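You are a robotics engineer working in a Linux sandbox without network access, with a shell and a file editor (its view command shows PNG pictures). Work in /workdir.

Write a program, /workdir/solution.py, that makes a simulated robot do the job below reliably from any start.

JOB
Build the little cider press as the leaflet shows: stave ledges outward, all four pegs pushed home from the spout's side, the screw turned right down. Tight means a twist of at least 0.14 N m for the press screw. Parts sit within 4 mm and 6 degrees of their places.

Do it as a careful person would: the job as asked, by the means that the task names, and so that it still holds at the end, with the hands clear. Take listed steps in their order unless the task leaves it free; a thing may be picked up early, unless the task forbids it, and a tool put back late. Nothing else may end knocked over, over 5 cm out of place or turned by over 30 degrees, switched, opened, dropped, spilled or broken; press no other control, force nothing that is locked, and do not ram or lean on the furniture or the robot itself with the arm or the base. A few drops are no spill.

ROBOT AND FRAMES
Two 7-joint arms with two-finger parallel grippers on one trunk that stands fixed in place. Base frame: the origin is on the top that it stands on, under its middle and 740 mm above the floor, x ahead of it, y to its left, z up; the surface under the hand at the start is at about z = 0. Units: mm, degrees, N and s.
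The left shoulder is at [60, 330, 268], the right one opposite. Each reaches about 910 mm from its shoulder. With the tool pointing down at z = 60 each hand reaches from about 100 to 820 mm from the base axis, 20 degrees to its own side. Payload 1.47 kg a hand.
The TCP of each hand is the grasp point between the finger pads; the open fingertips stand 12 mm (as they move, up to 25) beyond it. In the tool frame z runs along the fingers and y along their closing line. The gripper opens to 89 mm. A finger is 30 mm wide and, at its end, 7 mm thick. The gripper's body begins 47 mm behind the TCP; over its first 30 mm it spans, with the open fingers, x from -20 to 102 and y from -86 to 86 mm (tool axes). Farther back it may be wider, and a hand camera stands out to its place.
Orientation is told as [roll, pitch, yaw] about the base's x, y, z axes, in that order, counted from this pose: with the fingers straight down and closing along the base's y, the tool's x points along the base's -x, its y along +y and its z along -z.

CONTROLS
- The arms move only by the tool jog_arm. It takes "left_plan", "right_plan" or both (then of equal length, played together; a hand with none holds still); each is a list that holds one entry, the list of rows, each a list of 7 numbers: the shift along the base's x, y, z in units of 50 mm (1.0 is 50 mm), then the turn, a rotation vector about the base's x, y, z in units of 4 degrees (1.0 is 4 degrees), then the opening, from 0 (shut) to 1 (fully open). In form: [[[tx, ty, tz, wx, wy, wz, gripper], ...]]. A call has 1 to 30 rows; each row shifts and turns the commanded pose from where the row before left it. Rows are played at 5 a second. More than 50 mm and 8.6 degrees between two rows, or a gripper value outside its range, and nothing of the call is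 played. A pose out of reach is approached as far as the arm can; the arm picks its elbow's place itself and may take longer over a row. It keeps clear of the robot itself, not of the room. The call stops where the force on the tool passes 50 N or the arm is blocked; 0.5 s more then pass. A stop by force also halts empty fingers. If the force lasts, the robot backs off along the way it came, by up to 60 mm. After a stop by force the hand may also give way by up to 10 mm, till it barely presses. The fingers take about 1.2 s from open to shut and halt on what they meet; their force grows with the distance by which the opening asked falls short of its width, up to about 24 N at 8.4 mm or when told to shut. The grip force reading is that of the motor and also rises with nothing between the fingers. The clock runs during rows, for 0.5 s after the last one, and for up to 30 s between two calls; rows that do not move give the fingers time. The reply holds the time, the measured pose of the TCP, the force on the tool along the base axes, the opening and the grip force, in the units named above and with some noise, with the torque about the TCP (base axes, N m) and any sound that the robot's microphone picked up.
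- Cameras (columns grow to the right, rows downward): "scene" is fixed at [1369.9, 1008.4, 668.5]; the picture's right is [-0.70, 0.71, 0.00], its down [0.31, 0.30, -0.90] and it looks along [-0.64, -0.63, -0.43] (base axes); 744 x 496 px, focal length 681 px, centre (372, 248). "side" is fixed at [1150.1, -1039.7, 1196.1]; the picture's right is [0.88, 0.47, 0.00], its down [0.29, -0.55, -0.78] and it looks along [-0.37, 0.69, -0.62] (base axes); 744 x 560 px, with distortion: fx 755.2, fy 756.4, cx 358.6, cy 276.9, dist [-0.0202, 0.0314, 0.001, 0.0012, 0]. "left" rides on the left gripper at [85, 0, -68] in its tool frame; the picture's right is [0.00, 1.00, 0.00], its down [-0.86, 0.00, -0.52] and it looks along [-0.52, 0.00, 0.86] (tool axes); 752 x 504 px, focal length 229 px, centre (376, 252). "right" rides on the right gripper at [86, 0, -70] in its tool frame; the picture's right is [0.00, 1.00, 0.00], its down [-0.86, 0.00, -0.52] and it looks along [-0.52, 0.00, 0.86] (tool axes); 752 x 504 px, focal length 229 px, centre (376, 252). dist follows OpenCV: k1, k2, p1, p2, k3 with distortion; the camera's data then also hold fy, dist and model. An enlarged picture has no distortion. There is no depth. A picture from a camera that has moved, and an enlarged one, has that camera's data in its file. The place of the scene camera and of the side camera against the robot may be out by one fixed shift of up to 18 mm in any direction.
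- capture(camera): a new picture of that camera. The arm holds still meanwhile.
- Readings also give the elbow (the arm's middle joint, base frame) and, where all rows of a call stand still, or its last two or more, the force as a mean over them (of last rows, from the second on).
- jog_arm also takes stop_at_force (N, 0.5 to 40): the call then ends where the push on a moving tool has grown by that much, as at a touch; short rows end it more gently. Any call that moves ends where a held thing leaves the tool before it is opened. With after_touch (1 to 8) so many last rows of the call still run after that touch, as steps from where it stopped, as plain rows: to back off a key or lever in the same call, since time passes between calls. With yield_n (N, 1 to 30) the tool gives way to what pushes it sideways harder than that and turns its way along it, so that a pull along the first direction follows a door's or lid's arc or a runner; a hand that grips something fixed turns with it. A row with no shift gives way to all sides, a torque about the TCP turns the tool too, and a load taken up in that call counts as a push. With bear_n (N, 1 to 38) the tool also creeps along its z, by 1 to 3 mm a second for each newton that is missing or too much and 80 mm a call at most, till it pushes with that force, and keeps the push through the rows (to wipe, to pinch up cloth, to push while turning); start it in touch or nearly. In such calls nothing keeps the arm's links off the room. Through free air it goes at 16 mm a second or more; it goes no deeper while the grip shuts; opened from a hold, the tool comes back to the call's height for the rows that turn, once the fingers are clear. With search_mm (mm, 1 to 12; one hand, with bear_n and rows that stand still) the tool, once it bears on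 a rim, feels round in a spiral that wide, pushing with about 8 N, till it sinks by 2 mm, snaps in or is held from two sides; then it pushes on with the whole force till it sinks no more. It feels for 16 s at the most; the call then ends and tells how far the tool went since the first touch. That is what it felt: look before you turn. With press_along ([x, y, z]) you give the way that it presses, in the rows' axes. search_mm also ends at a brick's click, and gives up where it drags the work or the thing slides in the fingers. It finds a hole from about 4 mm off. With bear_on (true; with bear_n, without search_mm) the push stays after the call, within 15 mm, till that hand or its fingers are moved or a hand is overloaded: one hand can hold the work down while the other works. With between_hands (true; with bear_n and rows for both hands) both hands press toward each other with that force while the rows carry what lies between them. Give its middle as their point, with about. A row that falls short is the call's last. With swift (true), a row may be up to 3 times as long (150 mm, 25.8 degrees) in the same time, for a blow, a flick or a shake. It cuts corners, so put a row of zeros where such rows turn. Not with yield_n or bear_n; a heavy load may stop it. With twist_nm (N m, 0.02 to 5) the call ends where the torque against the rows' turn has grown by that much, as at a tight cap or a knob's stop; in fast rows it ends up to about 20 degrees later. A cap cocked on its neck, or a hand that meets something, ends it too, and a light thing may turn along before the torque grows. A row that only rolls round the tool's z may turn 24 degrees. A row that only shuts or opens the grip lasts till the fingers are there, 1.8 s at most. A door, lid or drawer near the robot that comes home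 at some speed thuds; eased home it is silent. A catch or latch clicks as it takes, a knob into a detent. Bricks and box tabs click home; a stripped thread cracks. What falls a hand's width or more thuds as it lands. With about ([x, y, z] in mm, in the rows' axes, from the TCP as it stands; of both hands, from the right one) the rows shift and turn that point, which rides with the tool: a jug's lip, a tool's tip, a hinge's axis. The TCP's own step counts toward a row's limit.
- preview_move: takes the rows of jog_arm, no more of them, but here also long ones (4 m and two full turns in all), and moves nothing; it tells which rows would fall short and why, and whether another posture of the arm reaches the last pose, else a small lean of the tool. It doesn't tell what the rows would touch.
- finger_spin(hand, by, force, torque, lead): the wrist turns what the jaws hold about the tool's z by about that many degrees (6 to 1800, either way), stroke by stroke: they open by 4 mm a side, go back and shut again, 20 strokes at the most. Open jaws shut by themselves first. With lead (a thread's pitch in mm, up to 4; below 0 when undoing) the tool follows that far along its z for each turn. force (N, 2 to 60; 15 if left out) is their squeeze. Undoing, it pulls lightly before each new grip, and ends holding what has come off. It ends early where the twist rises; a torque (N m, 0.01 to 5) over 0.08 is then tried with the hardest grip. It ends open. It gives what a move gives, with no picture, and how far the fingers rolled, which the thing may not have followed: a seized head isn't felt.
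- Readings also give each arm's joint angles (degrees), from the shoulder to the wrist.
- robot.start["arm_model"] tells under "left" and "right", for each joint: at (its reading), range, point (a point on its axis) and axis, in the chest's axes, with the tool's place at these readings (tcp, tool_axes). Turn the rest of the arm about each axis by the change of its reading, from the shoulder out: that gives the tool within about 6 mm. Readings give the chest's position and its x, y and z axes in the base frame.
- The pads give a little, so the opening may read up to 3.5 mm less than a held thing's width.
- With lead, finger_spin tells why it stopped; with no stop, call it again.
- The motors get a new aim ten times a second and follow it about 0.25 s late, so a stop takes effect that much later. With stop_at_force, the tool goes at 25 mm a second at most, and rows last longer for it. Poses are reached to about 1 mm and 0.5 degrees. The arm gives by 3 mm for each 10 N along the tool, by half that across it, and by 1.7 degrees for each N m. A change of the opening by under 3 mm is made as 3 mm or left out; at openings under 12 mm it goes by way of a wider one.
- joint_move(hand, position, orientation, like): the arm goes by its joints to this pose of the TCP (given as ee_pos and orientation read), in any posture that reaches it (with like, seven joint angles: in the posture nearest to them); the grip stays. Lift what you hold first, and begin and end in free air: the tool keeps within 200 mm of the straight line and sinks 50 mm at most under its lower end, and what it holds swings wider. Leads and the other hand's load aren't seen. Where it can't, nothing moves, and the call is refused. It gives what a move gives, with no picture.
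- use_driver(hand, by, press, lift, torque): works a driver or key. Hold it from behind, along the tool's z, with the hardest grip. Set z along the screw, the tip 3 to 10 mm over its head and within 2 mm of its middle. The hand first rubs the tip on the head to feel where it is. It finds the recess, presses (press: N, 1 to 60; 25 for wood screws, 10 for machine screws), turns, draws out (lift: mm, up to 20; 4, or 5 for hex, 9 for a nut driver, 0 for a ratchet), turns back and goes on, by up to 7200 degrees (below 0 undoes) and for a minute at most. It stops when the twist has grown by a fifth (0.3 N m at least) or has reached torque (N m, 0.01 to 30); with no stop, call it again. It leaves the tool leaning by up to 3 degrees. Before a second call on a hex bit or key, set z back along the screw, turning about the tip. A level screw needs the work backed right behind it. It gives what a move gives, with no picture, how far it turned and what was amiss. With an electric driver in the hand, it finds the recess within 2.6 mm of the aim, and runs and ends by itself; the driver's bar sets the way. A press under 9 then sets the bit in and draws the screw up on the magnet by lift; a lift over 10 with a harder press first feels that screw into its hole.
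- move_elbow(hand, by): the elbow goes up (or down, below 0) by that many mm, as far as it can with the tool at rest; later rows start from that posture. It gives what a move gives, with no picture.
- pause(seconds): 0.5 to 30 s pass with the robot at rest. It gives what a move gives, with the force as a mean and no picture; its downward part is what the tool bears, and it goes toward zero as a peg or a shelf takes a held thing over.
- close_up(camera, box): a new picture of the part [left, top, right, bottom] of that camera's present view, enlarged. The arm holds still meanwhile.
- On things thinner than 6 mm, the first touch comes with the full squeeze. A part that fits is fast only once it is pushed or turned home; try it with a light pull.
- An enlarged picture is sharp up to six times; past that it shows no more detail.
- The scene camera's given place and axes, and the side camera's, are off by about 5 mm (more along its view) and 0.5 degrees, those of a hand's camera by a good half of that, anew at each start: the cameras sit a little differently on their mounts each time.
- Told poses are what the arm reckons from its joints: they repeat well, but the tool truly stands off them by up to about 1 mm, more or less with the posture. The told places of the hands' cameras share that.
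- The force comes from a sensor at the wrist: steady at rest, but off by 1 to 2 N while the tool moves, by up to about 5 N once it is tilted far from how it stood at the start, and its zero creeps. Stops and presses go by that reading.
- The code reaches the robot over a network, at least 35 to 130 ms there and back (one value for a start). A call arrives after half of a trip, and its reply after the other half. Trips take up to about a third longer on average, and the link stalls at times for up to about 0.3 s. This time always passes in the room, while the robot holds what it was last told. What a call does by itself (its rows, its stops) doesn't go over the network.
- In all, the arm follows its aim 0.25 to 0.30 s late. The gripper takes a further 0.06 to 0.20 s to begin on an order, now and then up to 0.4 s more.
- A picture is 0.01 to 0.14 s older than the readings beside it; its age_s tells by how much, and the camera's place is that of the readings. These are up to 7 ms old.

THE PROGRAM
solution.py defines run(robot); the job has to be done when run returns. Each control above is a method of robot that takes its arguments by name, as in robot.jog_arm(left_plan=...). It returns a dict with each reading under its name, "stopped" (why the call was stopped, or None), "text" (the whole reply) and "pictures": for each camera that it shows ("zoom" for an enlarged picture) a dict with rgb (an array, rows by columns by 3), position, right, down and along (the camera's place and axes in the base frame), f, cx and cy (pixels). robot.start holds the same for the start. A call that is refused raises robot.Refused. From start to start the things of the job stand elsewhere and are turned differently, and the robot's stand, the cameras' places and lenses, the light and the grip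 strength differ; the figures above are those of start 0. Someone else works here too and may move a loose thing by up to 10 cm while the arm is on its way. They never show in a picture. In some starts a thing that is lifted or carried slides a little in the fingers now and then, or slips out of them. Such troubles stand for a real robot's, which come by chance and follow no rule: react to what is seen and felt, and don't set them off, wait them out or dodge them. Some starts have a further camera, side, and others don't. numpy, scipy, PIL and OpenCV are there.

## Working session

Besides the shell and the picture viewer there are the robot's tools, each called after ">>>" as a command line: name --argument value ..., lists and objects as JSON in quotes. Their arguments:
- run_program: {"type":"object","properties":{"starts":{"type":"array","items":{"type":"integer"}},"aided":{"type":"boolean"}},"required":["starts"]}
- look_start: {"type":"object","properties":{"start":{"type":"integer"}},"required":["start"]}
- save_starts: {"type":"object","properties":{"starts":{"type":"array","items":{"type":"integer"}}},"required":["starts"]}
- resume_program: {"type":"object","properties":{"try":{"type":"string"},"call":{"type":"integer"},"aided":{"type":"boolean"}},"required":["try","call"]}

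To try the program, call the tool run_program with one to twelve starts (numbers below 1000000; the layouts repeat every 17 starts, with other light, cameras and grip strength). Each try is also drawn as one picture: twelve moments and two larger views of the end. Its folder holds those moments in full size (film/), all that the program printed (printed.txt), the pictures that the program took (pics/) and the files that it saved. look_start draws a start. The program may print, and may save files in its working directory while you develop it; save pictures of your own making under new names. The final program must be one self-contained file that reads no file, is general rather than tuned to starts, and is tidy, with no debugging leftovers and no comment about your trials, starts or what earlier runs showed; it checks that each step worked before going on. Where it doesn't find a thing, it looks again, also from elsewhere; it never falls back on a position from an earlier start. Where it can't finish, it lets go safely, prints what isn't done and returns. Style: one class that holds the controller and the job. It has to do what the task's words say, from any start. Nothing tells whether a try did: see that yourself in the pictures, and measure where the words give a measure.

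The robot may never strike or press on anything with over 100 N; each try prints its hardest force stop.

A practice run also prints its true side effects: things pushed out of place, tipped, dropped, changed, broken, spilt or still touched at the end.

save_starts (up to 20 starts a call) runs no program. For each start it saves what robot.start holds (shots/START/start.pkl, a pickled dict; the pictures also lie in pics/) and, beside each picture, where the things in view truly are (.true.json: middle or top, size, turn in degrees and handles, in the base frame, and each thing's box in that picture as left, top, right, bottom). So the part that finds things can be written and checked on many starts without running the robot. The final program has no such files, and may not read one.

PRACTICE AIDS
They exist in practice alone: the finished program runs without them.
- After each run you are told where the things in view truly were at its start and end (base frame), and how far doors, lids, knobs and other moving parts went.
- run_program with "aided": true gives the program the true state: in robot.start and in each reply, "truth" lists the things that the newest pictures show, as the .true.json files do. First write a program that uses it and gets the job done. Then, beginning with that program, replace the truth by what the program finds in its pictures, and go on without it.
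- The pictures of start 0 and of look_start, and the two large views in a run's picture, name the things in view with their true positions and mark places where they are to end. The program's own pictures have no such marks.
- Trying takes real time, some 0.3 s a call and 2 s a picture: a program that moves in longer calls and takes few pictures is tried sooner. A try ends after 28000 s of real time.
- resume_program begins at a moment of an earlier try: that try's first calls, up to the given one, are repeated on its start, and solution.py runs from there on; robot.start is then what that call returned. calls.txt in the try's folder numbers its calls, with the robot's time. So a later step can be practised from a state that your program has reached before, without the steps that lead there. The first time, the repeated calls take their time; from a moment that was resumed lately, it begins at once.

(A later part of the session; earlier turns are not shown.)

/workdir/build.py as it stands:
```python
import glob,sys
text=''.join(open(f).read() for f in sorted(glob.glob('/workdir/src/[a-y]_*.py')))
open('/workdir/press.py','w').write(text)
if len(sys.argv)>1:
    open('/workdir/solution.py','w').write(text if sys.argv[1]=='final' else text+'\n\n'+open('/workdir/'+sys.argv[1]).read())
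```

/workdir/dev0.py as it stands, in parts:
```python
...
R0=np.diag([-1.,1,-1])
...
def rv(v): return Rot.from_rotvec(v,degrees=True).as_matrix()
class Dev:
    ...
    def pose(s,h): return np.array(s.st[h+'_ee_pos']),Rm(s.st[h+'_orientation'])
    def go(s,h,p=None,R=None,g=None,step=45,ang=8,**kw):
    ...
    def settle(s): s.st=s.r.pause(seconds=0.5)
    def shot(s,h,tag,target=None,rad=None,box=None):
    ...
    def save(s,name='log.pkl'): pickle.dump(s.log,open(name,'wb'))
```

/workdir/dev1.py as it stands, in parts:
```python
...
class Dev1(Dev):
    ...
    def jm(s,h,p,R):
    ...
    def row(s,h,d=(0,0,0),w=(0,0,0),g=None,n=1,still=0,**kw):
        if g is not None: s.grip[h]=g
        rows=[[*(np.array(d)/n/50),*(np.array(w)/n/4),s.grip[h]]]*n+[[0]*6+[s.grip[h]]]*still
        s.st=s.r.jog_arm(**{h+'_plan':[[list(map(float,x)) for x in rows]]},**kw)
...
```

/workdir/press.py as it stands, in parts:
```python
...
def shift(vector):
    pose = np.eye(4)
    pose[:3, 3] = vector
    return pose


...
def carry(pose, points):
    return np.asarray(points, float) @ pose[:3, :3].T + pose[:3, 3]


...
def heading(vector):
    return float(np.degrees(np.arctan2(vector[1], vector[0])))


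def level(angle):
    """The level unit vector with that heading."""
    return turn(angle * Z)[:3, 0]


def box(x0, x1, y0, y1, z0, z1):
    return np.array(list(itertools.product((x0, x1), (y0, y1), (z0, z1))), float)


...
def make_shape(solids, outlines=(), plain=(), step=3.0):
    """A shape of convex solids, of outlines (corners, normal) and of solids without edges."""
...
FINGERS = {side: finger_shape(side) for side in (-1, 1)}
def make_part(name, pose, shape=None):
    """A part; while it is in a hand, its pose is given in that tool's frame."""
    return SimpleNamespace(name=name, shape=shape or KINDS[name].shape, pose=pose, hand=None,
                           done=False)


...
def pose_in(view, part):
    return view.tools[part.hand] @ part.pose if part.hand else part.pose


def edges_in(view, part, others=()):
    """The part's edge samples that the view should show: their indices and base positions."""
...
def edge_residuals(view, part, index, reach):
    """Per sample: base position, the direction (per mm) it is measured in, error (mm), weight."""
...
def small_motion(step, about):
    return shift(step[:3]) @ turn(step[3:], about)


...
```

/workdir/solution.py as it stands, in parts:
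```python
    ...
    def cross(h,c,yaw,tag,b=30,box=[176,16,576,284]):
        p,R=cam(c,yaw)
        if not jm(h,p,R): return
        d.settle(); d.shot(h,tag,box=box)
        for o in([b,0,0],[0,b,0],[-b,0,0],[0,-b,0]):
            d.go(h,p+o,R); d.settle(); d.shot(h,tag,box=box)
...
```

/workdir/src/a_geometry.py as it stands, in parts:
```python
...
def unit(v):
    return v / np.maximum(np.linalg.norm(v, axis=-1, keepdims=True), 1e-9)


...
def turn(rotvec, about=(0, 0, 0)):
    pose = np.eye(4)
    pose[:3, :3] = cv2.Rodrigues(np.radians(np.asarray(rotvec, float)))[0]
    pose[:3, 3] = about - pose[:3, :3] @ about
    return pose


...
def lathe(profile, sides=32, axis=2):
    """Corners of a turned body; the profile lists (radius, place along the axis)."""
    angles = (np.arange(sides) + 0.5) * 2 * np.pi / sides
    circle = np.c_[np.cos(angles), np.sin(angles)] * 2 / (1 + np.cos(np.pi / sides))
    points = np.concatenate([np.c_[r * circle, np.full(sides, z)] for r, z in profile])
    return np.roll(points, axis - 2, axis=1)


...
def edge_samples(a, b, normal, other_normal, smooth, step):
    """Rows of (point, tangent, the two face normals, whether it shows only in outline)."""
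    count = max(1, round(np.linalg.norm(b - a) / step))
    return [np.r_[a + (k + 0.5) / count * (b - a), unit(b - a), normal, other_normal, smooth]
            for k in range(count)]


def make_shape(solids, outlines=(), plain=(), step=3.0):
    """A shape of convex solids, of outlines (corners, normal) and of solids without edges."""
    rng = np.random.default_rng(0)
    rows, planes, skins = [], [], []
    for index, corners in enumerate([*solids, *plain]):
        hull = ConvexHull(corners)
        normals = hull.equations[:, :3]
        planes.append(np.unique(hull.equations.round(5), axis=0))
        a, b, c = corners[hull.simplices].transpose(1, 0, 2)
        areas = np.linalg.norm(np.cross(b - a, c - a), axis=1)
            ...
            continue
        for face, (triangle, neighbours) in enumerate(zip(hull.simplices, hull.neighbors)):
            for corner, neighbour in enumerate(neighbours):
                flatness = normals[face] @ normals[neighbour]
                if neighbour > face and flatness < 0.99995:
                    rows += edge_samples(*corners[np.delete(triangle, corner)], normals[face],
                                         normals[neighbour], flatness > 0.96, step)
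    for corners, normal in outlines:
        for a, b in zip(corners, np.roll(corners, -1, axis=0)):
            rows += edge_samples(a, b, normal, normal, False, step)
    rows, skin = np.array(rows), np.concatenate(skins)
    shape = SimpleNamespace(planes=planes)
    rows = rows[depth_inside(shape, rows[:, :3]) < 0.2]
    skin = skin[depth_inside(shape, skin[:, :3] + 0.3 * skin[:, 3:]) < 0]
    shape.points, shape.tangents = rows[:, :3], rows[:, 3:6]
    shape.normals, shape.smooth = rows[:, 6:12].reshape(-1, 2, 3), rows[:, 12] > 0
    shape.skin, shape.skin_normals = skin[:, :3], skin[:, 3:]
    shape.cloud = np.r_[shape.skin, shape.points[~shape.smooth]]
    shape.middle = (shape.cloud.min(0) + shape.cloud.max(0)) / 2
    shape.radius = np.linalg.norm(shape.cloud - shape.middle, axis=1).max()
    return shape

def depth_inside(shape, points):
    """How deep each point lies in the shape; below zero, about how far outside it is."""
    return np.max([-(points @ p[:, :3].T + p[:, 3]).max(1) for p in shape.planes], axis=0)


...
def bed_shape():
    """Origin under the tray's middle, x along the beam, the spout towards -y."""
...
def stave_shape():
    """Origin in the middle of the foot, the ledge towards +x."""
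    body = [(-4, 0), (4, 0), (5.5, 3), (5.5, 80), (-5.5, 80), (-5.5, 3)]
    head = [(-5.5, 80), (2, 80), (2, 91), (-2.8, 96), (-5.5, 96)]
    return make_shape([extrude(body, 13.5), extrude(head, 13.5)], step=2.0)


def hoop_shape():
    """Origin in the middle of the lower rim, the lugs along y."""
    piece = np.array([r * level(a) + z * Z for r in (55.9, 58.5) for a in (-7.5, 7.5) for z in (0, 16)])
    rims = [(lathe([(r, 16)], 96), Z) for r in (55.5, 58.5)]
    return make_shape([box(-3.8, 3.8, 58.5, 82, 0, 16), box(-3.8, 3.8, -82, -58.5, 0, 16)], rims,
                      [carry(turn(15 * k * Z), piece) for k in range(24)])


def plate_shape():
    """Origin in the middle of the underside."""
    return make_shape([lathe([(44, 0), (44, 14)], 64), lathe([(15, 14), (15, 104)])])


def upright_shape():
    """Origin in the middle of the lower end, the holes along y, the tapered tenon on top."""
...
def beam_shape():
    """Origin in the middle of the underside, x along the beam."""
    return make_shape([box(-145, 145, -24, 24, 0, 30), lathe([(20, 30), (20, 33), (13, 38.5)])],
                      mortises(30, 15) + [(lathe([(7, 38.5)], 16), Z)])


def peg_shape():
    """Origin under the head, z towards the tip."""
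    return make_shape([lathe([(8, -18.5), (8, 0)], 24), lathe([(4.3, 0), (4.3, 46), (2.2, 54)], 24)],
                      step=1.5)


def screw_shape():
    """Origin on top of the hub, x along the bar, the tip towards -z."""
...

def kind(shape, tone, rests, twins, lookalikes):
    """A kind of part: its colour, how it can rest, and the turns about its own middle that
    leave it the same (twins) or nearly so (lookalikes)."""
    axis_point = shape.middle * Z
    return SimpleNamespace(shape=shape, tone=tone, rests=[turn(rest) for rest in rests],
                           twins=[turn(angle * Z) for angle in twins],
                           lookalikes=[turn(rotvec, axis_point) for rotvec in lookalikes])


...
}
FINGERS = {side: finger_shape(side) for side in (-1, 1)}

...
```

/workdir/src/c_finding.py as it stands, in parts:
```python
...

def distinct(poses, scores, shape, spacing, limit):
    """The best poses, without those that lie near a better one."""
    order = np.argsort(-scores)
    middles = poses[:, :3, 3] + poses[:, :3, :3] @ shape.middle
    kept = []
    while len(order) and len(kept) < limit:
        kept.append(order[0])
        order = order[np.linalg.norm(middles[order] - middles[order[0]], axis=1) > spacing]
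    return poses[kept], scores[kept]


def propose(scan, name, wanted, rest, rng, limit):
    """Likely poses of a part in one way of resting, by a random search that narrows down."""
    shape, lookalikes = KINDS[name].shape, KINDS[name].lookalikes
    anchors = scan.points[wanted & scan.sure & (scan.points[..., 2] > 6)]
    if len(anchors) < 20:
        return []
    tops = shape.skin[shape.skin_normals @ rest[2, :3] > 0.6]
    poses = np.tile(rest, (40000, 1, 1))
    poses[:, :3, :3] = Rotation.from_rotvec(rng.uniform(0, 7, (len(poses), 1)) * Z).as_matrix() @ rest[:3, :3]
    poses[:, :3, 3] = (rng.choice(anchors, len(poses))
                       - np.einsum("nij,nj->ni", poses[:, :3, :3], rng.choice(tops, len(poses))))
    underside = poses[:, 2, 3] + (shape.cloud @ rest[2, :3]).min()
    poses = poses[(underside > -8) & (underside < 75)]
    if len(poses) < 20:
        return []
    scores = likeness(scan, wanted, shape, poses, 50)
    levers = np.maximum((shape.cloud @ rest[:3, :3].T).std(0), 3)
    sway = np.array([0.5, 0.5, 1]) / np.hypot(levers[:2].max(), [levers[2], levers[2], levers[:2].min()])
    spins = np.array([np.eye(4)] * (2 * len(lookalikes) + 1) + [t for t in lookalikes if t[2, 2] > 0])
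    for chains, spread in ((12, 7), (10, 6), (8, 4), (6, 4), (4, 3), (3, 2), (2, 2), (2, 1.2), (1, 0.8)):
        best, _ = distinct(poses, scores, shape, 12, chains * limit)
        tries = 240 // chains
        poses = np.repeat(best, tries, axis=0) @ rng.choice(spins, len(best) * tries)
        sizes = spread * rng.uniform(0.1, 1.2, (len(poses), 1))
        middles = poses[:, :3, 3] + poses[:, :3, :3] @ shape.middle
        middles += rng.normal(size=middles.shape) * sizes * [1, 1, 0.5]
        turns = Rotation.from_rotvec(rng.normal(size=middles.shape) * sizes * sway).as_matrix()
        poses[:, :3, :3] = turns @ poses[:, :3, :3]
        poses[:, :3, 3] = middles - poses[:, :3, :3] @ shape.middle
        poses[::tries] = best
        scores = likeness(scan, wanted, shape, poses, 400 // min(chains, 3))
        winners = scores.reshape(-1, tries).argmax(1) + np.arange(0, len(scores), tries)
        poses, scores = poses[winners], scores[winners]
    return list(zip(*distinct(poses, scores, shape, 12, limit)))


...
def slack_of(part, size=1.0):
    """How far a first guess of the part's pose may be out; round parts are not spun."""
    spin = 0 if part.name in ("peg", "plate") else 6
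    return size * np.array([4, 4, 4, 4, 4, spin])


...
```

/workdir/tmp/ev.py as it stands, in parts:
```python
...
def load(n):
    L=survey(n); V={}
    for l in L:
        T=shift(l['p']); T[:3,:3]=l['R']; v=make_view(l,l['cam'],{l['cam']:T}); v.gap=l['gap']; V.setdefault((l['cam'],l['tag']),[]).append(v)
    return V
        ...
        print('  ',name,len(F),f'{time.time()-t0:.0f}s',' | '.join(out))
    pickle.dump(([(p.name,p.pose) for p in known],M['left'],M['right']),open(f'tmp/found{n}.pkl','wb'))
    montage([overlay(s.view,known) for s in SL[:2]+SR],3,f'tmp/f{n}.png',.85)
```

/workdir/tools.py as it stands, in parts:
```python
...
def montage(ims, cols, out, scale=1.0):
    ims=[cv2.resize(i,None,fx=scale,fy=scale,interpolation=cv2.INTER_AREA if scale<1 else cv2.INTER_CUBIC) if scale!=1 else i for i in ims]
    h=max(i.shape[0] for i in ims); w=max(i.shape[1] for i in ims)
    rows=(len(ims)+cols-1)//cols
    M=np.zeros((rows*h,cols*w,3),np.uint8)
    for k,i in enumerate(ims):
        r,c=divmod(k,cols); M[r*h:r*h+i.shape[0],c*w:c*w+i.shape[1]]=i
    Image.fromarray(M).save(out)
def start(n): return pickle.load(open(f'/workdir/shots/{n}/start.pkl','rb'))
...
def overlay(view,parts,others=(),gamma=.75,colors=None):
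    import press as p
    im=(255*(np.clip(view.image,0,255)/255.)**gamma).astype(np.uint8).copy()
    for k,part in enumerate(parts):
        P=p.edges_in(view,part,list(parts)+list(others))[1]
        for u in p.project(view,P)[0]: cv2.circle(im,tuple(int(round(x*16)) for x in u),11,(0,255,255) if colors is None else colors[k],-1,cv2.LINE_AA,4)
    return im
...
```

View /workdir/tmp/m1.png

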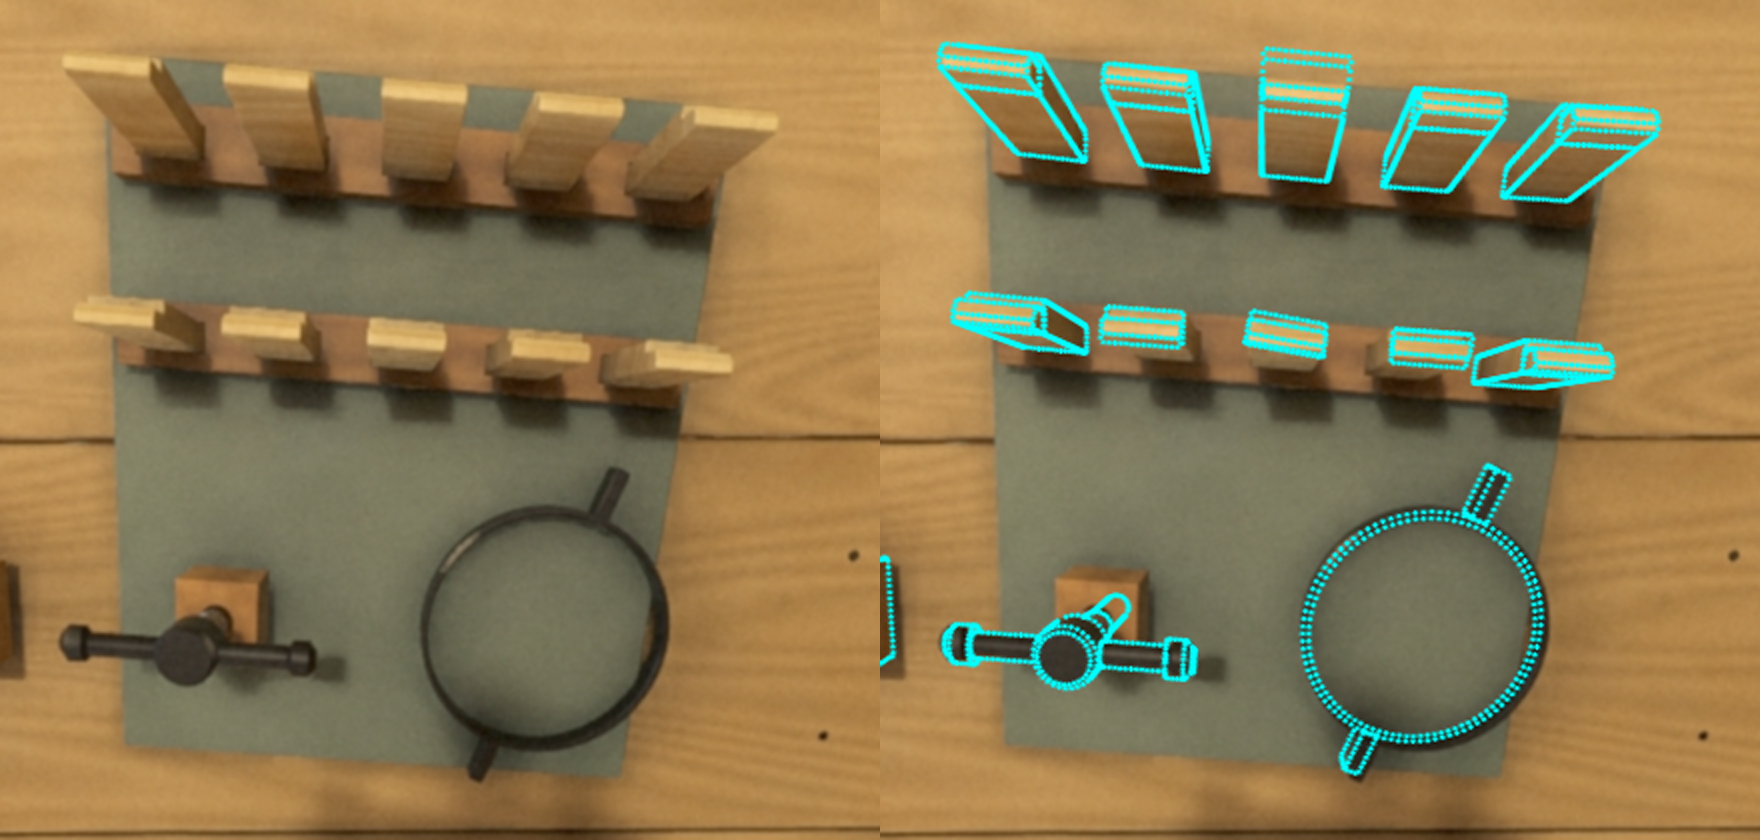

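```bash
cd /workdir; python - <<'E'
s=open('src/a_geometry.py').read()
s=s.replace('''        for a, b in zip(corners, np.roll(corners, -1, axis=0)):
            rows += edge_samples(a, b, normal, normal, False, step)
''','''        for a, b in zip(corners, np.roll(corners, -1, axis=0)):
            facing = normal if np.ndim(normal) else normal * unit((a + b) * [1, 1, 0])
            rows += edge_samples(a, b, facing, facing, False, step)
''')
s=s.replace('''    """A shape of convex solids, of outlines (corners, normal) and of solids without edges."""''','''    """A shape of convex solids, of outlines and of plain solids whose edges are not used.

    An outline is (corners, normal); a normal of 1 or -1 points away from or towards the z axis.
    """''')
s=s.replace('''    rows = rows[depth_inside(shape, rows[:, :3]) < 0.2]
''','''    inside = lambda u, v: depth_inside(shape, rows[:, :3] + u * rows[:, 6:9] + v * rows[:, 9:12]) > 0.05
    flush = (inside(0.5, -0.5) | inside(-0.5, 0.5)) & ~inside(0.5, 0.5)
    rows = rows[(depth_inside(shape, rows[:, :3]) < 0.2) & ~(flush & (rows[:, 12] == 0)
                                                            & (rows[:, 6:9] != rows[:, 9:12]).any(1))]
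''')
s=s.replace('''    rims = [(lathe([(r, 16)], 96), Z) for r in (55.5, 58.5)]
''','''    rims = [(lathe([ring], 96), normal)
            for ring, normal in (((55.5, 16), Z), ((58.5, 16), Z), ((55.5, 0), -1), ((58.5, 0), 1))]
''')
a=s.index('def kind('); b=s.index('FINGERS =')
s=s[:a]+'''def kind(shape, tone, rests, lean, twins, lookalikes):
    """A kind of part: its colour, how it can rest, how far it may lean when it stands, and the
    turns that leave it the same (twins) or nearly so (lookalikes)."""
    return SimpleNamespace(shape=shape, tone=tone, rests=[turn(rest) for rest in rests], lean=lean,
                           twins=[turn(angle * Z) for angle in twins],
                           lookalikes=[turn(rotvec, shape.middle * Z) for rotvec in lookalikes])


STANDING, ON_FACE, ON_BACK, ON_SIDE = 0 * Z, 90 * Y, -90 * Y, 90 * X
KINDS = {
    "bed": kind(bed_shape(), "any", [STANDING], 0.05, [0], [36 * k * Z for k in range(1, 10)]),
    "plate": kind(plate_shape(), "any", [STANDING], 1, range(0, 360, 15), []),
    "beam": kind(beam_shape(), "light", [STANDING], 4, [0, 180], []),
    "upright": kind(upright_shape(), "light", [STANDING, ON_FACE, ON_SIDE], 0.2, [0, 180],
                    [90 * Z, 180 * X]),
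    "stave": kind(stave_shape(), "light", [STANDING], 0.2, [0], [180 * Z]),
    "hoop": kind(hoop_shape(), "dark", [STANDING], 1, [0, 180], [10 * k * Z for k in range(1, 18)]),
    "screw": kind(screw_shape(), "dark", [STANDING], 0.5, [0, 180], []),
    "peg": kind(peg_shape(), "dark", [ON_FACE], 1, [0], []),
}
'''+s[b:]
open('src/a_geometry.py','w').write(s)
s=open('src/c_finding.py').read()
a=s.index('def distinct'); b=s.index('def propose')
s=s[:a]+'''def distinct(poses, scores, shape, limit, share=1):
    """The best poses; at most share of them, turned differently, lie at one place."""
    order = np.argsort(-scores)
    middles = poses[:, :3, 3] + poses[:, :3, :3] @ shape.middle
    crowd, kept = np.zeros(len(poses)), []
    while len(order) and len(kept) < limit:
        kept.append(order[0])
        near = order[np.linalg.norm(middles[order] - middles[order[0]], axis=1) < 12]
        alike = np.linalg.norm(poses[near, :3, :3] - poses[order[0], :3, :3], axis=(1, 2)) < 0.15
        crowd[near] += 1 + share * alike
        order = order[crowd[order] < share]
    return poses[kept], scores[kept]


'''+s[b:]
s=s.replace("best, _ = distinct(poses, scores, shape, 12, chains * limit)","best, _ = distinct(poses, scores, shape, chains * limit, (chains + 1) // 2)")
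s=s.replace("distinct(poses, scores, shape, 12, limit)","distinct(poses, scores, shape, limit)")
s=s.replace('''    sway = np.array([0.5, 0.5, 1]) / np''','''    tipping = 0.5 if rest[2, 2] < 0.5 else KINDS[name].lean / 8
    sway = np.array([tipping, tipping, 1]) / np''')
s=s.replace('''    spin = 0 if part.name in ("peg", "plate") else 6
    return size * np.array([4, 4, 4, 4, 4, spin])''','''    tilt = KINDS[part.name].lean if part.pose[2, 2] > 0.995 else 4
    return size * np.array([3, 3, 3, tilt, tilt, 0 if part.name in ("peg", "plate") else 6])''')
open('src/c_finding.py','w').write(s)
E
./p build.py; (./p tmp/ev.py 0 1 2 3 4 5 6 7 8 > tmp/o1.txt 2>&1 &  ./p tmp/ev.py 9 10 11 12 13 14 15 16 > tmp/o2.txt 2>&1; wait); cat tmp/o1.txt tmp/o2.txt | cut -c1-250 | sed 's/ | /|/g'
```

```text
0 bed ([475.2, 187.6, 0.0], [100.9, 0.0, -0.0]) R-L [-0.89 -0.21] 0.72 0.78 ([-1.8, -0.2, -8.3], [-0.1, -0.2, 0.2]) ([0.7, 0.1, 0.9], [0.0, 0.2, 0.4])
   plate 1 3s 1.7/0.52 d0.4
   beam 1 3s 1.4/0.57 
   upright 2 5s 1.2/0.48 d1.3 t0/0|0.9/0.51 d0.5 t0/0
   peg 4 5s 2.1/0.63 d1.2|1.9/0.66 |2.0/0.57 |2.0/0.54 
   stave 10 3s 1.6/0.57 d2.2y-2|1.4/0.56 d1.0y-2|1.3/0.56 d1.2y-1|1.4/0.52 d1.7y-0|1.6/0.50 d0.9y1|1.2/0.55 d2.3y-1|1.3/0.53 d3.5y0|1.2/0.54 d1.9y-2|1.1/0.53 d2.0y-0|1.2/0.51 d1.5y-1
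   hoop 1 2s 1.8/0.55 d4.6y-0
   screw 1 1s 1.4/0.47 
1 bed ([435.4, 191.8, 0.0], [80.9, 0.0, 0.0]) R-L [0.67 0.24] 0.76 0.79 ([3.2, 0.3, 0.7], [0.3, 0.1, 0.0]) ([-0.4, -1.0, -1.7], [0.0, -0.2, 0.2])
   plate 1 3s 1.8/0.55 d2.2
   beam 1 3s 1.8/0.64 
   upright 2 6s 1.3/0.57 d2.9 t0/0|1.1/0.50 d3.4 t0/0
   peg 4 5s 2.2/0.64 |2.1/0.68 |1.9/0.59 d2.2|1.9/0.58 
   stave 10 3s 1.6/0.59 d1.9y-1|1.5/0.59 d2.0y0|1.5/0.59 d2.4y0|1.6/0.55 d1.8y-1|1.7/0.54 d0.8y-2|1.4/0.58 d1.7y1|1.4/0.54 d1.4y1|1.4/0.55 d1.1y-0|1.1/0.60 d2.4y-0|1.2/0.57 d2.8y-1
   hoop 1 1s 1.8/0.62 d4.9y-0
   screw 1 1s 1.5/0.50 
2 bed ([495.1, 181.7, 0.0], [84.8, 0.0, -0.0]) R-L [0.61 1.52] 0.73 0.78 ([-0.6, 0.5, 3.9], [0.3, -0.2, -0.0]) ([-3.4, 1.3, 8.0], [0.1, 0.1, -0.1])
   plate 1 3s 1.7/0.54 d1.8
   beam 1 3s 1.7/0.66 
   upright 2 5s 1.2/0.52 d1.3 t0/0|0.8/0.50 d1.7 t0/0
   peg 4 5s 2.2/0.55 |2.0/0.57 d2.3|2.0/0.56 |2.0/0.53 
   stave 10 3s 1.5/0.56 d3.0y-1|1.4/0.54 d2.0y-2|1.5/0.52 d1.0y1|1.4/0.52 d3.8y-0|1.2/0.57 d1.6y-1|1.2/0.54 d0.7y-0|1.5/0.49 d1.6y2|1.4/0.50 d0.7y1|1.1/0.54 d0.6y1|1.2/0.50 d1.0y0
   hoop 1 2s 1.9/0.60 d5.1y0
   screw 1 1s 1.4/0.49 
3 bed ([491.6, 192.9, 0.0], [173.0, 0.0, -0.0]) R-L [-0.64  0.98] 0.72 0.74 ([-0.8, -2.2, 1.8], [0.1, 0.0, -0.0]) ([-1.8, -0.3, 2.7], [-0.2, 0.3, -0.1])
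   plate 1 3s 1.6/0.56 d0.6
   beam 1 3s 1.7/0.65 
   upright 2 6s 1.3/0.52 d0.6 t0/0|0.8/0.51 d0.6 t0/0
   peg 4 5s 2.0/0.59 |1.9/0.58 d0.8|1.9/0.56 |1.9/0.55 
   stave 10 3s 1.5/0.54 d2.1y-1|1.5/0.53 d2.3y-1|1.6/0.51 d1.9y-1|1.2/0.56 d2.1y0|1.3/0.53 d1.5y-1|1.4/0.50 d2.6y1|1.4/0.49 d4.4y-0|1.2/0.50 d1.7y1|1.3/0.49 d1.4y1|1.2/0.51 d1.9y-0
   hoop 1 2s 1.8/0.51 d2.1y-0
   screw 1 1s 1.4/0.46 
4 bed ([451.7, 197.9, 0.0], [84.9, -0.0, -0.0]) R-L [-0.88  0.7 ] 0.78 0.76 ([0.6, 0.9, -3.0], [0.3, 0.1, 0.1]) ([0.6, 0.1, 1.7], [0.2, 0.1, 0.1])
   plate 1 2s 1.7/0.59 d0.7
   beam 1 2s 1.9/0.72 
   upright 2 7s 1.8/0.67 d1.3 t102/102|1.5/0.56 d0.9 t0/0
   peg 4 5s 2.2/0.72 d1.7|2.1/0.71 |2.0/0.60 |2.0/0.58 
   stave 10 3s 1.6/0.58 d4.2y-2|1.5/0.54 d3.1y-2|1.5/0.52 d1.5y-2|1.3/0.52 d1.8y-0|1.2/0.53 d1.2y-1|1.2/0.52 d1.1y-1|1.3/0.48 d3.6y1|1.2/0.50 d2.4y-1|1.4/0.47 d1.6y1|1.0/0.50 d1.4y0
   hoop 1 2s 1.6/0.57 d4.6y0
   screw 1 1s 1.5/0.47 
5 bed ([453.9, 195.8, -0.0], [84.5, 0.0, 0.0]) R-L [-0.5   0.52] 0.79 0.79 ([-0.7, 1.4, -2.6], [0.0, 0.1, -0.1]) ([0.6, 2.4, -5.0], [0.1, -0.1, 0.1])
   plate 1 3s 1.8/0.59 d1.8
   beam 1 3s 1.9/0.67 
   upright 2 6s 1.2/0.53 d3.7 t0/0|1.0/0.56 d2.0 t0/0
   peg 4 6s 2.2/0.75 d1.5|2.1/0.56 |1.9/0.59 |2.0/0.56 
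   stave 10 3s 1.7/0.60 d3.1y-2|1.5/0.54 d0.9y-3|1.4/0.54 d0.9y1|1.3/0.56 d1.5y-1|1.4/0.53 d3.6y-1|1.3/0.54 d3.7y-2|1.1/0.56 d2.1y1|1.3/0.55 d1.4y0|1.1/0.54 d2.0y-2|1.3/0.49 d0.6y1
   hoop 1 2s 1.9/0.58 d3.2y-0
   screw 1 1s 1.5/0.49 
6 bed ([463.0, 187.2, 0.0], [90.3, -0.0, 0.0]) R-L [0.16 0.2 ] 0.78 0.73 ([-0.9, 0.3, -2.3], [0.1, -0.2, 0.3]) ([2.6, -1.0, -2.0], [0.0, 0.1, -0.0])
   plate 1 3s 1.7/0.62 d0.7
   beam 1 3s 1.9/0.73 
   upright 2 10s 1.8/0.66 d0.7 t86/94|1.0/0.55 d1.3 t0/0
   peg 4 5s 2.1/0.63 |1.9/0.61 d1.5|1.9/0.61 |1.8/0.61 
   stave 10 3s 1.6/0.53 d1.2y1|1.4/0.53 d1.4y0|1.5/0.50 d0.7y-2|1.4/0.51 d0.8y-2|1.1/0.50 d0.8y-1|1.2/0.49 d1.6y-1|1.5/0.46 d2.9y1|1.1/0.50 d1.7y1|1.1/0.49 d1.9y-1|1.2/0.47 d0.7y1
   hoop 1 2s 1.6/0.53 d4.4y-1
   screw 1 1s 1.3/0.44 
7 bed ([433.2, 173.7, -0.0], [90.3, -0.0, -0.0]) R-L [1.01 0.11] 0.73 0.78 ([-4.6, 1.6, 2.6], [-0.0, 0.0, -0.0]) ([-1.0, -1.9, 4.5], [-0.2, 0.2, -0.1])
   plate 1 2s 1.5/0.55 d1.2
   beam 1 3s 1.8/0.65 
   upright 2 6s 1.1/0.50 d0.9 t180/0|0.9/0.47 d1.4 t180/0
   peg 4 5s 2.0/0.60 d1.8|1.9/0.50 |1.9/0.49 |1.9/0.48 
   stave 10 3s 1.6/0.60 d2.7y-1|1.6/0.55 d2.0y0|1.3/0.57 d2.5y-2|1.4/0.54 d1.6y0|1.3/0.54 d2.4y-0|1.4/0.53 d3.4y1|1.3/0.52 d1.9y1|1.1/0.53 d2.7y1|1.1/0.53 d3.6y-1|1.1/0.35 d11.3y6
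   hoop 1 2s 1.8/0.53 d1.6y0
   screw 1 1s 1.3/0.48 
8 bed ([475.2, 198.2, 0.0], [88.9, -0.0, -0.0]) R-L [0.55 0.1 ] 0.77 0.77 ([-2.3, -1.8, 2.0], [-0.4, -0.1, 0.1]) ([1.5, -0.2, 6.0], [-0.3, -0.0, 0.1])
   plate 1 2s 1.6/0.64 d0.5
   beam 1 2s 1.6/0.67 
   upright 2 8s 2.0/0.66 d0.6 t90/90|0.8/0.57 d1.4 t0/0
   peg 4 4s 2.1/0.76 |2.1/0.62 d1.3|2.1/0.60 |2.1/0.60 
   stave 10 2s 1.6/0.56 d2.6y-1|1.5/0.55 d2.3y-2|1.4/0.54 d1.8y0|1.6/0.50 d1.4y-2|1.3/0.53 d3.2y1|1.3/0.50 d2.6y1|1.1/0.54 d1.4y-1|1.3/0.50 d2.2y1|1.1/0.55 d3.6y-1|1.1/0.52 d3.1y2
   hoop 1 1s 1.7/0.52 d0.8y0
   screw 1 0s 1.5/0.46 
9 bed ([486.8, 198.0, 0.0], [89.8, -0.0, -0.0]) R-L [ 0.66 -0.55] 0.77 0.72 ([2.5, 3.1, -5.5], [0.2, -0.1, -0.2]) ([0.2, -2.6, -2.7], [0.1, 0.1, -0.2])
   plate 1 3s 1.7/0.61 d0.9
   beam 1 3s 1.9/0.71 
   upright 2 7s 1.2/0.55 d2.3 t0/0|1.5/0.42 d0.8 t90/90
   peg 4 5s 2.0/0.59 |1.8/0.63 d1.0|2.0/0.55 |1.9/0.56 
   stave 10 3s 1.8/0.52 d1.0y1|1.5/0.54 d0.8y-2|1.5/0.52 d3.1y1|1.5/0.51 d2.6y-2|1.3/0.51 d0.7y-0|1.3/0.51 d3.4y1|1.2/0.53 d0.8y1|1.5/0.46 d0.7y4|1.3/0.48 d2.5y1|1.1/0.49 d0.7y-1
   hoop 1 1s 1.7/0.54 d4.5y-0
   screw 1 1s 1.3/0.45 
10 bed ([476.5, 181.4, 0.0], [90.4, -0.0, -0.0]) R-L [-0.82  1.23] 0.79 0.7 ([0.1, 0.2, -2.7], [-0.2, -0.4, -0.2]) ([3.0, -4.6, -2.8], [-0.3, -0.3, -0.1])
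   plate 1 3s 1.7/0.64 d0.5
   beam 1 3s 2.0/0.73 
   upright 2 7s 1.1/0.65 d1.1 t0/0|1.0/0.57 d1.9 t0/0
   peg 4 5s 2.2/0.78 d1.6|2.2/0.74 |1.9/0.64 |2.0/0.58 
   stave 10 3s 1.5/0.48 d1.3y-0|1.4/0.49 d2.4y-1|1.3/0.49 d3.4y-1|1.1/0.51 d1.7y0|1.3/0.47 d1.9y1|1.1/0.49 d2.6y1|1.1/0.48 d1.1y1|1.1/0.44 d1.3y-1|1.1/0.43 d2.4y-0|1.1/0.41 d2.5y1
   hoop 1 2s 1.6/0.51 d4.1y0
   screw 1 1s 1.4/0.42 
11 bed ([488.1, 183.4, 0.0], [92.2, -0.0, 0.0]) R-L [ 2.88 -1.82] 0.52 0.78 ([-0.0, 0.9, -4.0], [0.2, -0.1, 0.3]) ([-0.9, -0.6, -4.0], [0.0, -0.1, 0.5])
   plate 1 3s 1.7/0.58 d4.0
   beam 1 3s 1.9/0.72 
   upright 2 6s 1.9/0.60 d4.3 t90/90|1.2/0.61 d3.9 t0/0
   peg 4 5s 1.8/0.64 |1.8/0.62 d4.1|1.8/0.55 |1.9/0.52 
   stave 10 3s 1.9/0.53 d1.3y0|1.7/0.55 d1.9y1|1.6/0.56 d1.0y-1|1.4/0.57 d2.1y1|1.2/0.58 d0.6y0|1.3/0.55 d2.1y1|1.3/0.52 d2.3y-2|1.2/0.55 d1.0y-0|1.3/0.51 d2.3y1|1.1/0.53 d3.1y0
   hoop 1 2s 1.6/0.52 d3.0y1
   screw 1 1s 1.4/0.49 
12 bed ([457.9, 193.2, 0.0], [90.3, 0.0, 0.0]) R-L [0.38 0.68] 0.78 0.77 ([0.9, 0.2, 5.0], [0.0, 0.3, 0.1]) ([0.4, 3.6, -2.6], [0.2, 0.2, -0.1])
   plate 1 3s 1.5/0.57 d0.8
   beam 1 4s 1.7/0.69 
   upright 2 8s 1.2/0.61 d1.7 t0/0|1.5/0.71 d1.5 t86/94
   peg 4 5s 2.2/0.70 d0.6|2.1/0.59 |2.0/0.59 |1.9/0.59 
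   stave 10 3s 1.5/0.57 d3.2y-2|1.4/0.56 d0.2y-1|1.4/0.52 d1.1y-3|1.5/0.52 d1.2y-0|1.2/0.55 d0.5y-1|1.6/0.47 d0.5y0|1.4/0.51 d3.2y0|1.2/0.53 d2.6y-1|1.3/0.49 d1.3y-0|1.1/0.51 d1.3y0
   hoop 1 2s 1.7/0.58 d5.6y-0
   screw 1 1s 1.5/0.48 
13 bed ([475.9, 180.2, 0.0], [93.7, -0.0, -0.0]) R-L [-0.25  1.09] 0.77 0.72 ([-0.3, 0.9, 1.7], [0.3, -0.0, -0.0]) ([-0.2, -1.1, -1.2], [-0.1, 0.3, 0.2])
   plate 1 3s 1.7/0.65 d0.6
   beam 1 3s 1.8/0.73 
   upright 2 7s 1.4/0.60 d0.8 t0/0|1.1/0.36 d6.4 t77/67
   peg 4 5s 2.2/0.74 |2.1/0.63 d1.6|2.0/0.61 |2.0/0.61 
   stave 10 2s 1.5/0.50 d1.7y-0|1.5/0.50 d2.7y-1|1.6/0.50 d1.9y-1|1.2/0.53 d2.4y-0|1.4/0.51 d1.2y-1|1.3/0.48 d1.5y1|1.2/0.48 d1.0y1|1.1/0.51 d1.6y0|1.1/0.50 d2.1y-1|1.2/0.45 d1.0y1
   hoop 1 1s 1.6/0.53 d4.4y-0
   screw 1 1s 1.3/0.43 
14 bed ([482.4, 175.5, -0.0], [87.7, 0.0, -0.0]) R-L [-0.23  0.03] 0.71 0.76 ([0.4, 0.4, -3.3], [-0.0, -0.1, -0.1]) ([1.1, 1.9, -1.4], [0.1, 0.1, -0.2])
   plate 1 3s 1.3/0.47 d1.8
   beam 1 2s 1.8/0.64 
   upright 2 11s 1.8/0.59 d2.9 t90/90|1.1/0.51 d1.5 t180/0
   peg 4 5s 1.8/0.53 d3.4|1.8/0.53 |1.7/0.52 |1.6/0.50 
   stave 10 3s 1.6/0.59 d2.0y-2|1.5/0.56 d1.6y-3|1.3/0.55 d1.6y-0|1.4/0.53 d4.0y0|1.6/0.49 d1.2y0|1.3/0.54 d2.5y0|1.2/0.55 d3.4y0|1.2/0.57 d2.0y-2|1.1/0.55 d1.7y-1|1.3/0.50 d2.7y1
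   hoop 1 2s 1.8/0.56 d4.2y0
   screw 1 1s 1.4/0.50 
15 bed ([474.4, 190.0, -0.0], [89.9, 0.0, -0.0]) R-L [-1.13  0.92] 0.75 0.78 ([1.1, -0.1, -2.1], [-0.0, -0.0, -0.1]) ([-1.2, -1.2, -1.3], [-0.3, 0.1, 0.0])
   plate 1 3s 1.7/0.52 d0.7
   beam 1 3s 1.7/0.61 
   upright 2 6s 1.8/0.51 d2.8 t90/91|1.3/0.52 d2.4 t89/90
   peg 4 5s 1.9/0.59 d1.2|2.0/0.52 |1.9/0.52 |1.9/0.46 
   stave 10 3s 1.9/0.56 d1.3y-1|1.6/0.58 d1.6y0|1.6/0.54 d3.4y0|1.3/0.60 d1.0y0|1.4/0.57 d1.6y-0|1.4/0.55 d3.2y-2|1.6/0.52 d1.4y-2|1.0/0.55 d1.2y-1|1.1/0.53 d2.2y-0|1.1/0.57 d4.0y-1
   hoop 1 2s 1.8/0.50 d1.4y2
   screw 1 1s 1.4/0.50 
16 bed ([493.2, 226.8, 0.0], [2.3, -0.0, -0.0]) R-L [-0.02  0.67] 0.73 0.77 ([-0.6, -0.0, 1.8], [0.2, -0.1, -0.0]) ([0.3, -0.8, 3.7], [-0.1, 0.3, 0.0])
   plate 1 3s 1.4/0.57 d0.6
   beam 1 3s 1.6/0.68 
   upright 2 8s 1.6/0.61 d0.4 t0/0|1.1/0.54 d0.4 t0/0
   peg 4 5s 2.2/0.67 d1.2|2.0/0.57 |2.0/0.58 |1.9/0.57 
   stave 10 2s 1.7/0.58 d3.1y-2|1.6/0.58 d2.0y-3|1.5/0.55 d1.0y-0|1.5/0.55 d2.5y0|1.4/0.56 d1.6y-1|1.4/0.52 d2.2y-0|1.3/0.54 d1.6y0|1.7/0.44 d2.0y-0|1.1/0.57 d2.1y-2|1.3/0.56 d2.5y-2
   hoop 1 2s 1.7/0.56 d3.0y-0
   screw 1 1s 1.5/0.49 
```

```bash
cd /workdir
cat > tmp/meas.py <<'E'
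import sys; sys.path.insert(0,'tmp')
from ev import *
import inspect
def defaults(f): return {k:v.default for k,v in inspect.signature(f).parameters.items()}
def measure(build,items,free=None,reaches=(1,.7,.5,.3,.3,.2),prior=1.,par=None):
    """items: list of (views, part, slack)"""
    par=dict(par or defaults(build)); p0=dict(par); free=free or list(par); nf=len(free); moved=[np.zeros(6) for _ in items]
    for reach in reaches:
        sh=build(**par); D=[]; ft=lambda s:np.c_[s.points,10*abs(s.tangents),5*s.normals.sum(1)]
        for k in free:
            s2=build(**{**par,k:par[k]+.02}); j=cKDTree(ft(s2)).query(ft(sh))[1]; d=s2.points[j]-sh.points
            d-=s2.tangents[j]*(d*s2.tangents[j]).sum(1,keepdims=True); d/=.02; d[np.linalg.norm(d,axis=1)>4]=0; D.append(d)
        D=np.array(D); B=[]
        for views,part,slack in items:
            part.shape=sh; Js,es,ws=[],[],[]
            for v in views:
                i=edges_in(v,part)[0]
                if not len(i): continue
                P,G,e,w=edge_residuals(v,part,i,reach); F=pose_in(v,part)@shift(sh.middle); g=G@F[:3,:3]
                Js.append(np.c_[(D[:,i]*g).sum(2).T,g,np.radians(np.cross(P-F[:3,3],G))@F[:3,:3]]); es.append(e); ws.append(w)
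            B.append([np.concatenate(x) for x in(Js,es,ws)])
        x=np.zeros(nf+6*len(items))
        for _ in range(4):
            A=np.diag(np.r_[np.full(nf,prior**-2.),np.concatenate([np.maximum(np.array(it[2],float),1e-4)**-2 for it in items])])
            b=A@np.r_[[p0[k]-par[k] for k in free],-np.concatenate(moved)]
            for n,(J,e,w) in enumerate(B):
                c=np.r_[np.arange(nf),nf+6*n+np.arange(6)]; ww=w/(.3+reach)**2/(1+((e-J@x[c])/(.6*reach))**2)
                A[np.ix_(c,c)]+=J.T@(J*ww[:,None]); b[c]+=J.T@(ww*e)
            x=np.linalg.solve(A,b)
        for a,k in enumerate(free): par[k]+=x[a]
        for n,(views,part,slack) in enumerate(items): s=x[nf+6*n:][:6]; moved[n]+=s; part.pose=part.pose@small_motion(s,sh.middle)
    print({k:round(float(par[k]),2) for k in free},'med',np.median(np.concatenate([abs(e[w>.1]) for J,e,w in B])).round(3),'moved',np.mean(moved,0).round(2),np.std(moved,0).round(2))
    return par,np.array(moved)
def calibrated(n):
    V=load(n); F,ML,MR=pickle.load(open(f'tmp/found{n}.pkl','rb'))
    for (c,t),vs in V.items():
        for v in vs: v.pose=v.told@(ML if c=='left' else MR)
    return V,[make_part(*f) for f in F]
E
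cat > tmp/a.py <<'E'
import sys; sys.path.insert(0,'tmp')
from meas import *
tip=lambda g:55*np.cos(np.arcsin((g/2-9)/55))-29.9
def hoop(R=58.5,r=55.5,h=16,l=82,w=3.8):
    piece = np.array([q * level(a) + z * Z for q in (r+.4, R) for a in (-7.5, 7.5) for z in (0, h)])
    rims = [(lathe([ring], 96), normal) for ring, normal in (((r, h), Z), ((R, h), Z), ((r, 0), -1), ((R, 0), 1))]
    return make_shape([box(-w, w, R, l, 0, h), box(-w, w, -l, -R, 0, h)], rims,[carry(turn(15 * k * Z), piece) for k in range(24)])
FI={0:[],1:[],2:[]}; H=[]
for n in(0,1,3,4,5,6,8,9,12,13,15,16):
    V,known=calibrated(n)
    for h in('left','right'):
        for k,v in enumerate(V[h,'fingers']):
            p=make_part('f',shift([0,0,tip(v.gap)]),FINGERS[1]); p.hand=h; FI[k].append(([v],p,[.5,.5,.5,0,0,0]))
    p=[k for k in known if k.name=='hoop'][0]; p.pose=shift([*p.pose[:2,3],10])@turn(heading(p.pose[:3,0])*Z); H.append((V['right','mat'],p,[2,2,.5,0,0,2]))
    del V
measure(hoop,H,['R','r','l','w','h'])
ims=[]
for k in range(3):
    g=np.mean([i[0][0].gap for i in FI[k]]); print('gap',g,np.std([i[0][0].gap for i in FI[k]]))
    def fing(y0=0,y1=2,y2=7,y3=13,w=16,wp=15,wb=10,z0=0,zp=-.5,zb=-12,z1=-37,z2=-36):
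        return make_shape([box(-a,a,s*(g/2+b),s*(g/2+c),d,e) for s in(-1,1) for a,b,c,d,e in((w,y1,y2,z1,z0),(wp,y0,y1,z2,zp),(wb,y2,y3,z1,zb))],step=1.5)
    par,mv=measure(fing,FI[k],reaches=(1.5,1,.7,.5,.3,.3,.2))
    ims.append(overlay(FI[k][2][0][0],[FI[k][2][1]],gamma=.45)[40:400])
montage(ims,3,'tmp/m1.png',.85)
E
rm -f tmp/m1.png; ./p tmp/a.py
```

```text
{'R': 59.74, 'r': 55.92, 'l': 81.79, 'w': 3.86, 'h': 13.31} med 0.264 moved [ 0.04  0.    0.42  0.    0.   -0.12] [0.86 1.03 0.28 0.   0.   0.42]
gap 88.78333333333332 0.055277079839256026
{'y0': 0.17, 'y1': 2.77, 'y2': 7.88, 'y3': 13.07, 'w': 14.93, 'wp': 14.66, 'wb': 9.28, 'z0': 0.16, 'zp': -1.83, 'zb': -13.22, 'z1': -36.78, 'z2': -36.38} med 0.065 moved [-0.02  0.09 -0.03 -0.   -0.   -0.  ] [0.25 0.36 0.23 0.   0.   0.  ]
gap 44.416666666666664 0.3118047822311614
{'y0': 0.07, 'y1': 2.24, 'y2': 7.26, 'y3': 13.18, 'w': 15.42, 'wp': 14.69, 'wb': 9.74, 'z0': -1.75, 'zp': -1.61, 'zb': -12.91, 'z1': -36.78, 'z2': -34.63} med 0.074 moved [-0.03  0.09 -0.02 -0.   -0.   -0.  ] [0.39 0.36 0.15 0.   0.   0.  ]
gap 8.775 0.509288719686584
{'y0': -0.07, 'y1': 2.04, 'y2': 7.22, 'y3': 13.65, 'w': 14.48, 'wp': 13.86, 'wb': 9.15, 'z0': -0.79, 'zp': -2.1, 'zb': -13.1, 'z1': -36.72, 'z2': -36.37} med 0.091 moved [-0.04  0.07 -0.04  0.   -0.   -0.  ] [0.37 0.32 0.16 0.   0.   0.  ]
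```

View /workdir/tmp/m1.png

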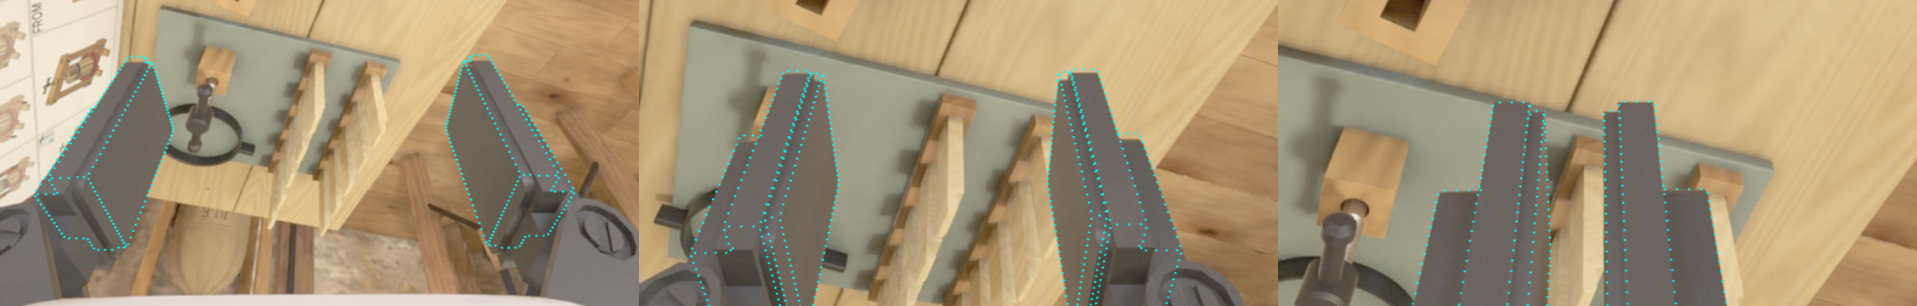

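```bash
cd /workdir; cat > solution.py <<'E'
import sys; sys.path.insert(0,'/workdir')
from dev1 import *
def run(robot):
    d=Dev1(robot); np.set_printoptions(precision=2,suppress=True,linewidth=200)
    m=robot.start['arm_model']['left']; print(np.array(m['range']).T); print(np.c_[m['point'],m['axis']]); print(m['at'],m['tcp'])
    for h in('left','right'):
        p,R=d.pose(h); d.go(h,[p[0],p[1],max(p[2],350)])
    d.jm('right',[350,-480,360],rv([0,0,150])@R0)
    h='left'; R=rv([0,0,140])@R0; p=np.array([470,200,300.]); d.jm(h,p,R); d.settle()
    def err(tag):
        a,B=d.pose(h); print(tag,a-p,Rot.from_matrix(B@R.T).as_rotvec(degrees=True),end=' | ')
    err('jm'); print()
    for dv,kw in [([0,0,-5],{})]*5+[([0,0,-5],dict(stop_at_force=5))]*5+[([0,0,0],{})]*2+[([.2,0,0],{})]*6+[([.3,0,-2],{})]*4+[([0,0,-1],{})]*4+[([0,0,30],{}),([0,0,-30],{})]*2:
        p+=dv; d.row(h,dv,**kw); err(f'{dv} {len(kw)}'); d.settle(); err(''); print()
    d.jm('left',[450,150,330],rv([0,0,180])@R0)
    d.jm('right',[480,-230,330],rv([0,0,90])@rv([0,-55,0])@R0)
    for yaw in(180,90):
        d.jm('left',[450,150,330],rv([0,0,yaw])@R0)
        for g in(1,.1):
            d.row('left',g=g,still=3); d.shot('right','grip',target=[450,150,420],rad=130); l=d.log[-1]; l['lp'],l['lR']=d.pose('left'); l['lg']=d.st['left_finger_gap']
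    d.save()
E
```

```text
(no output)
```

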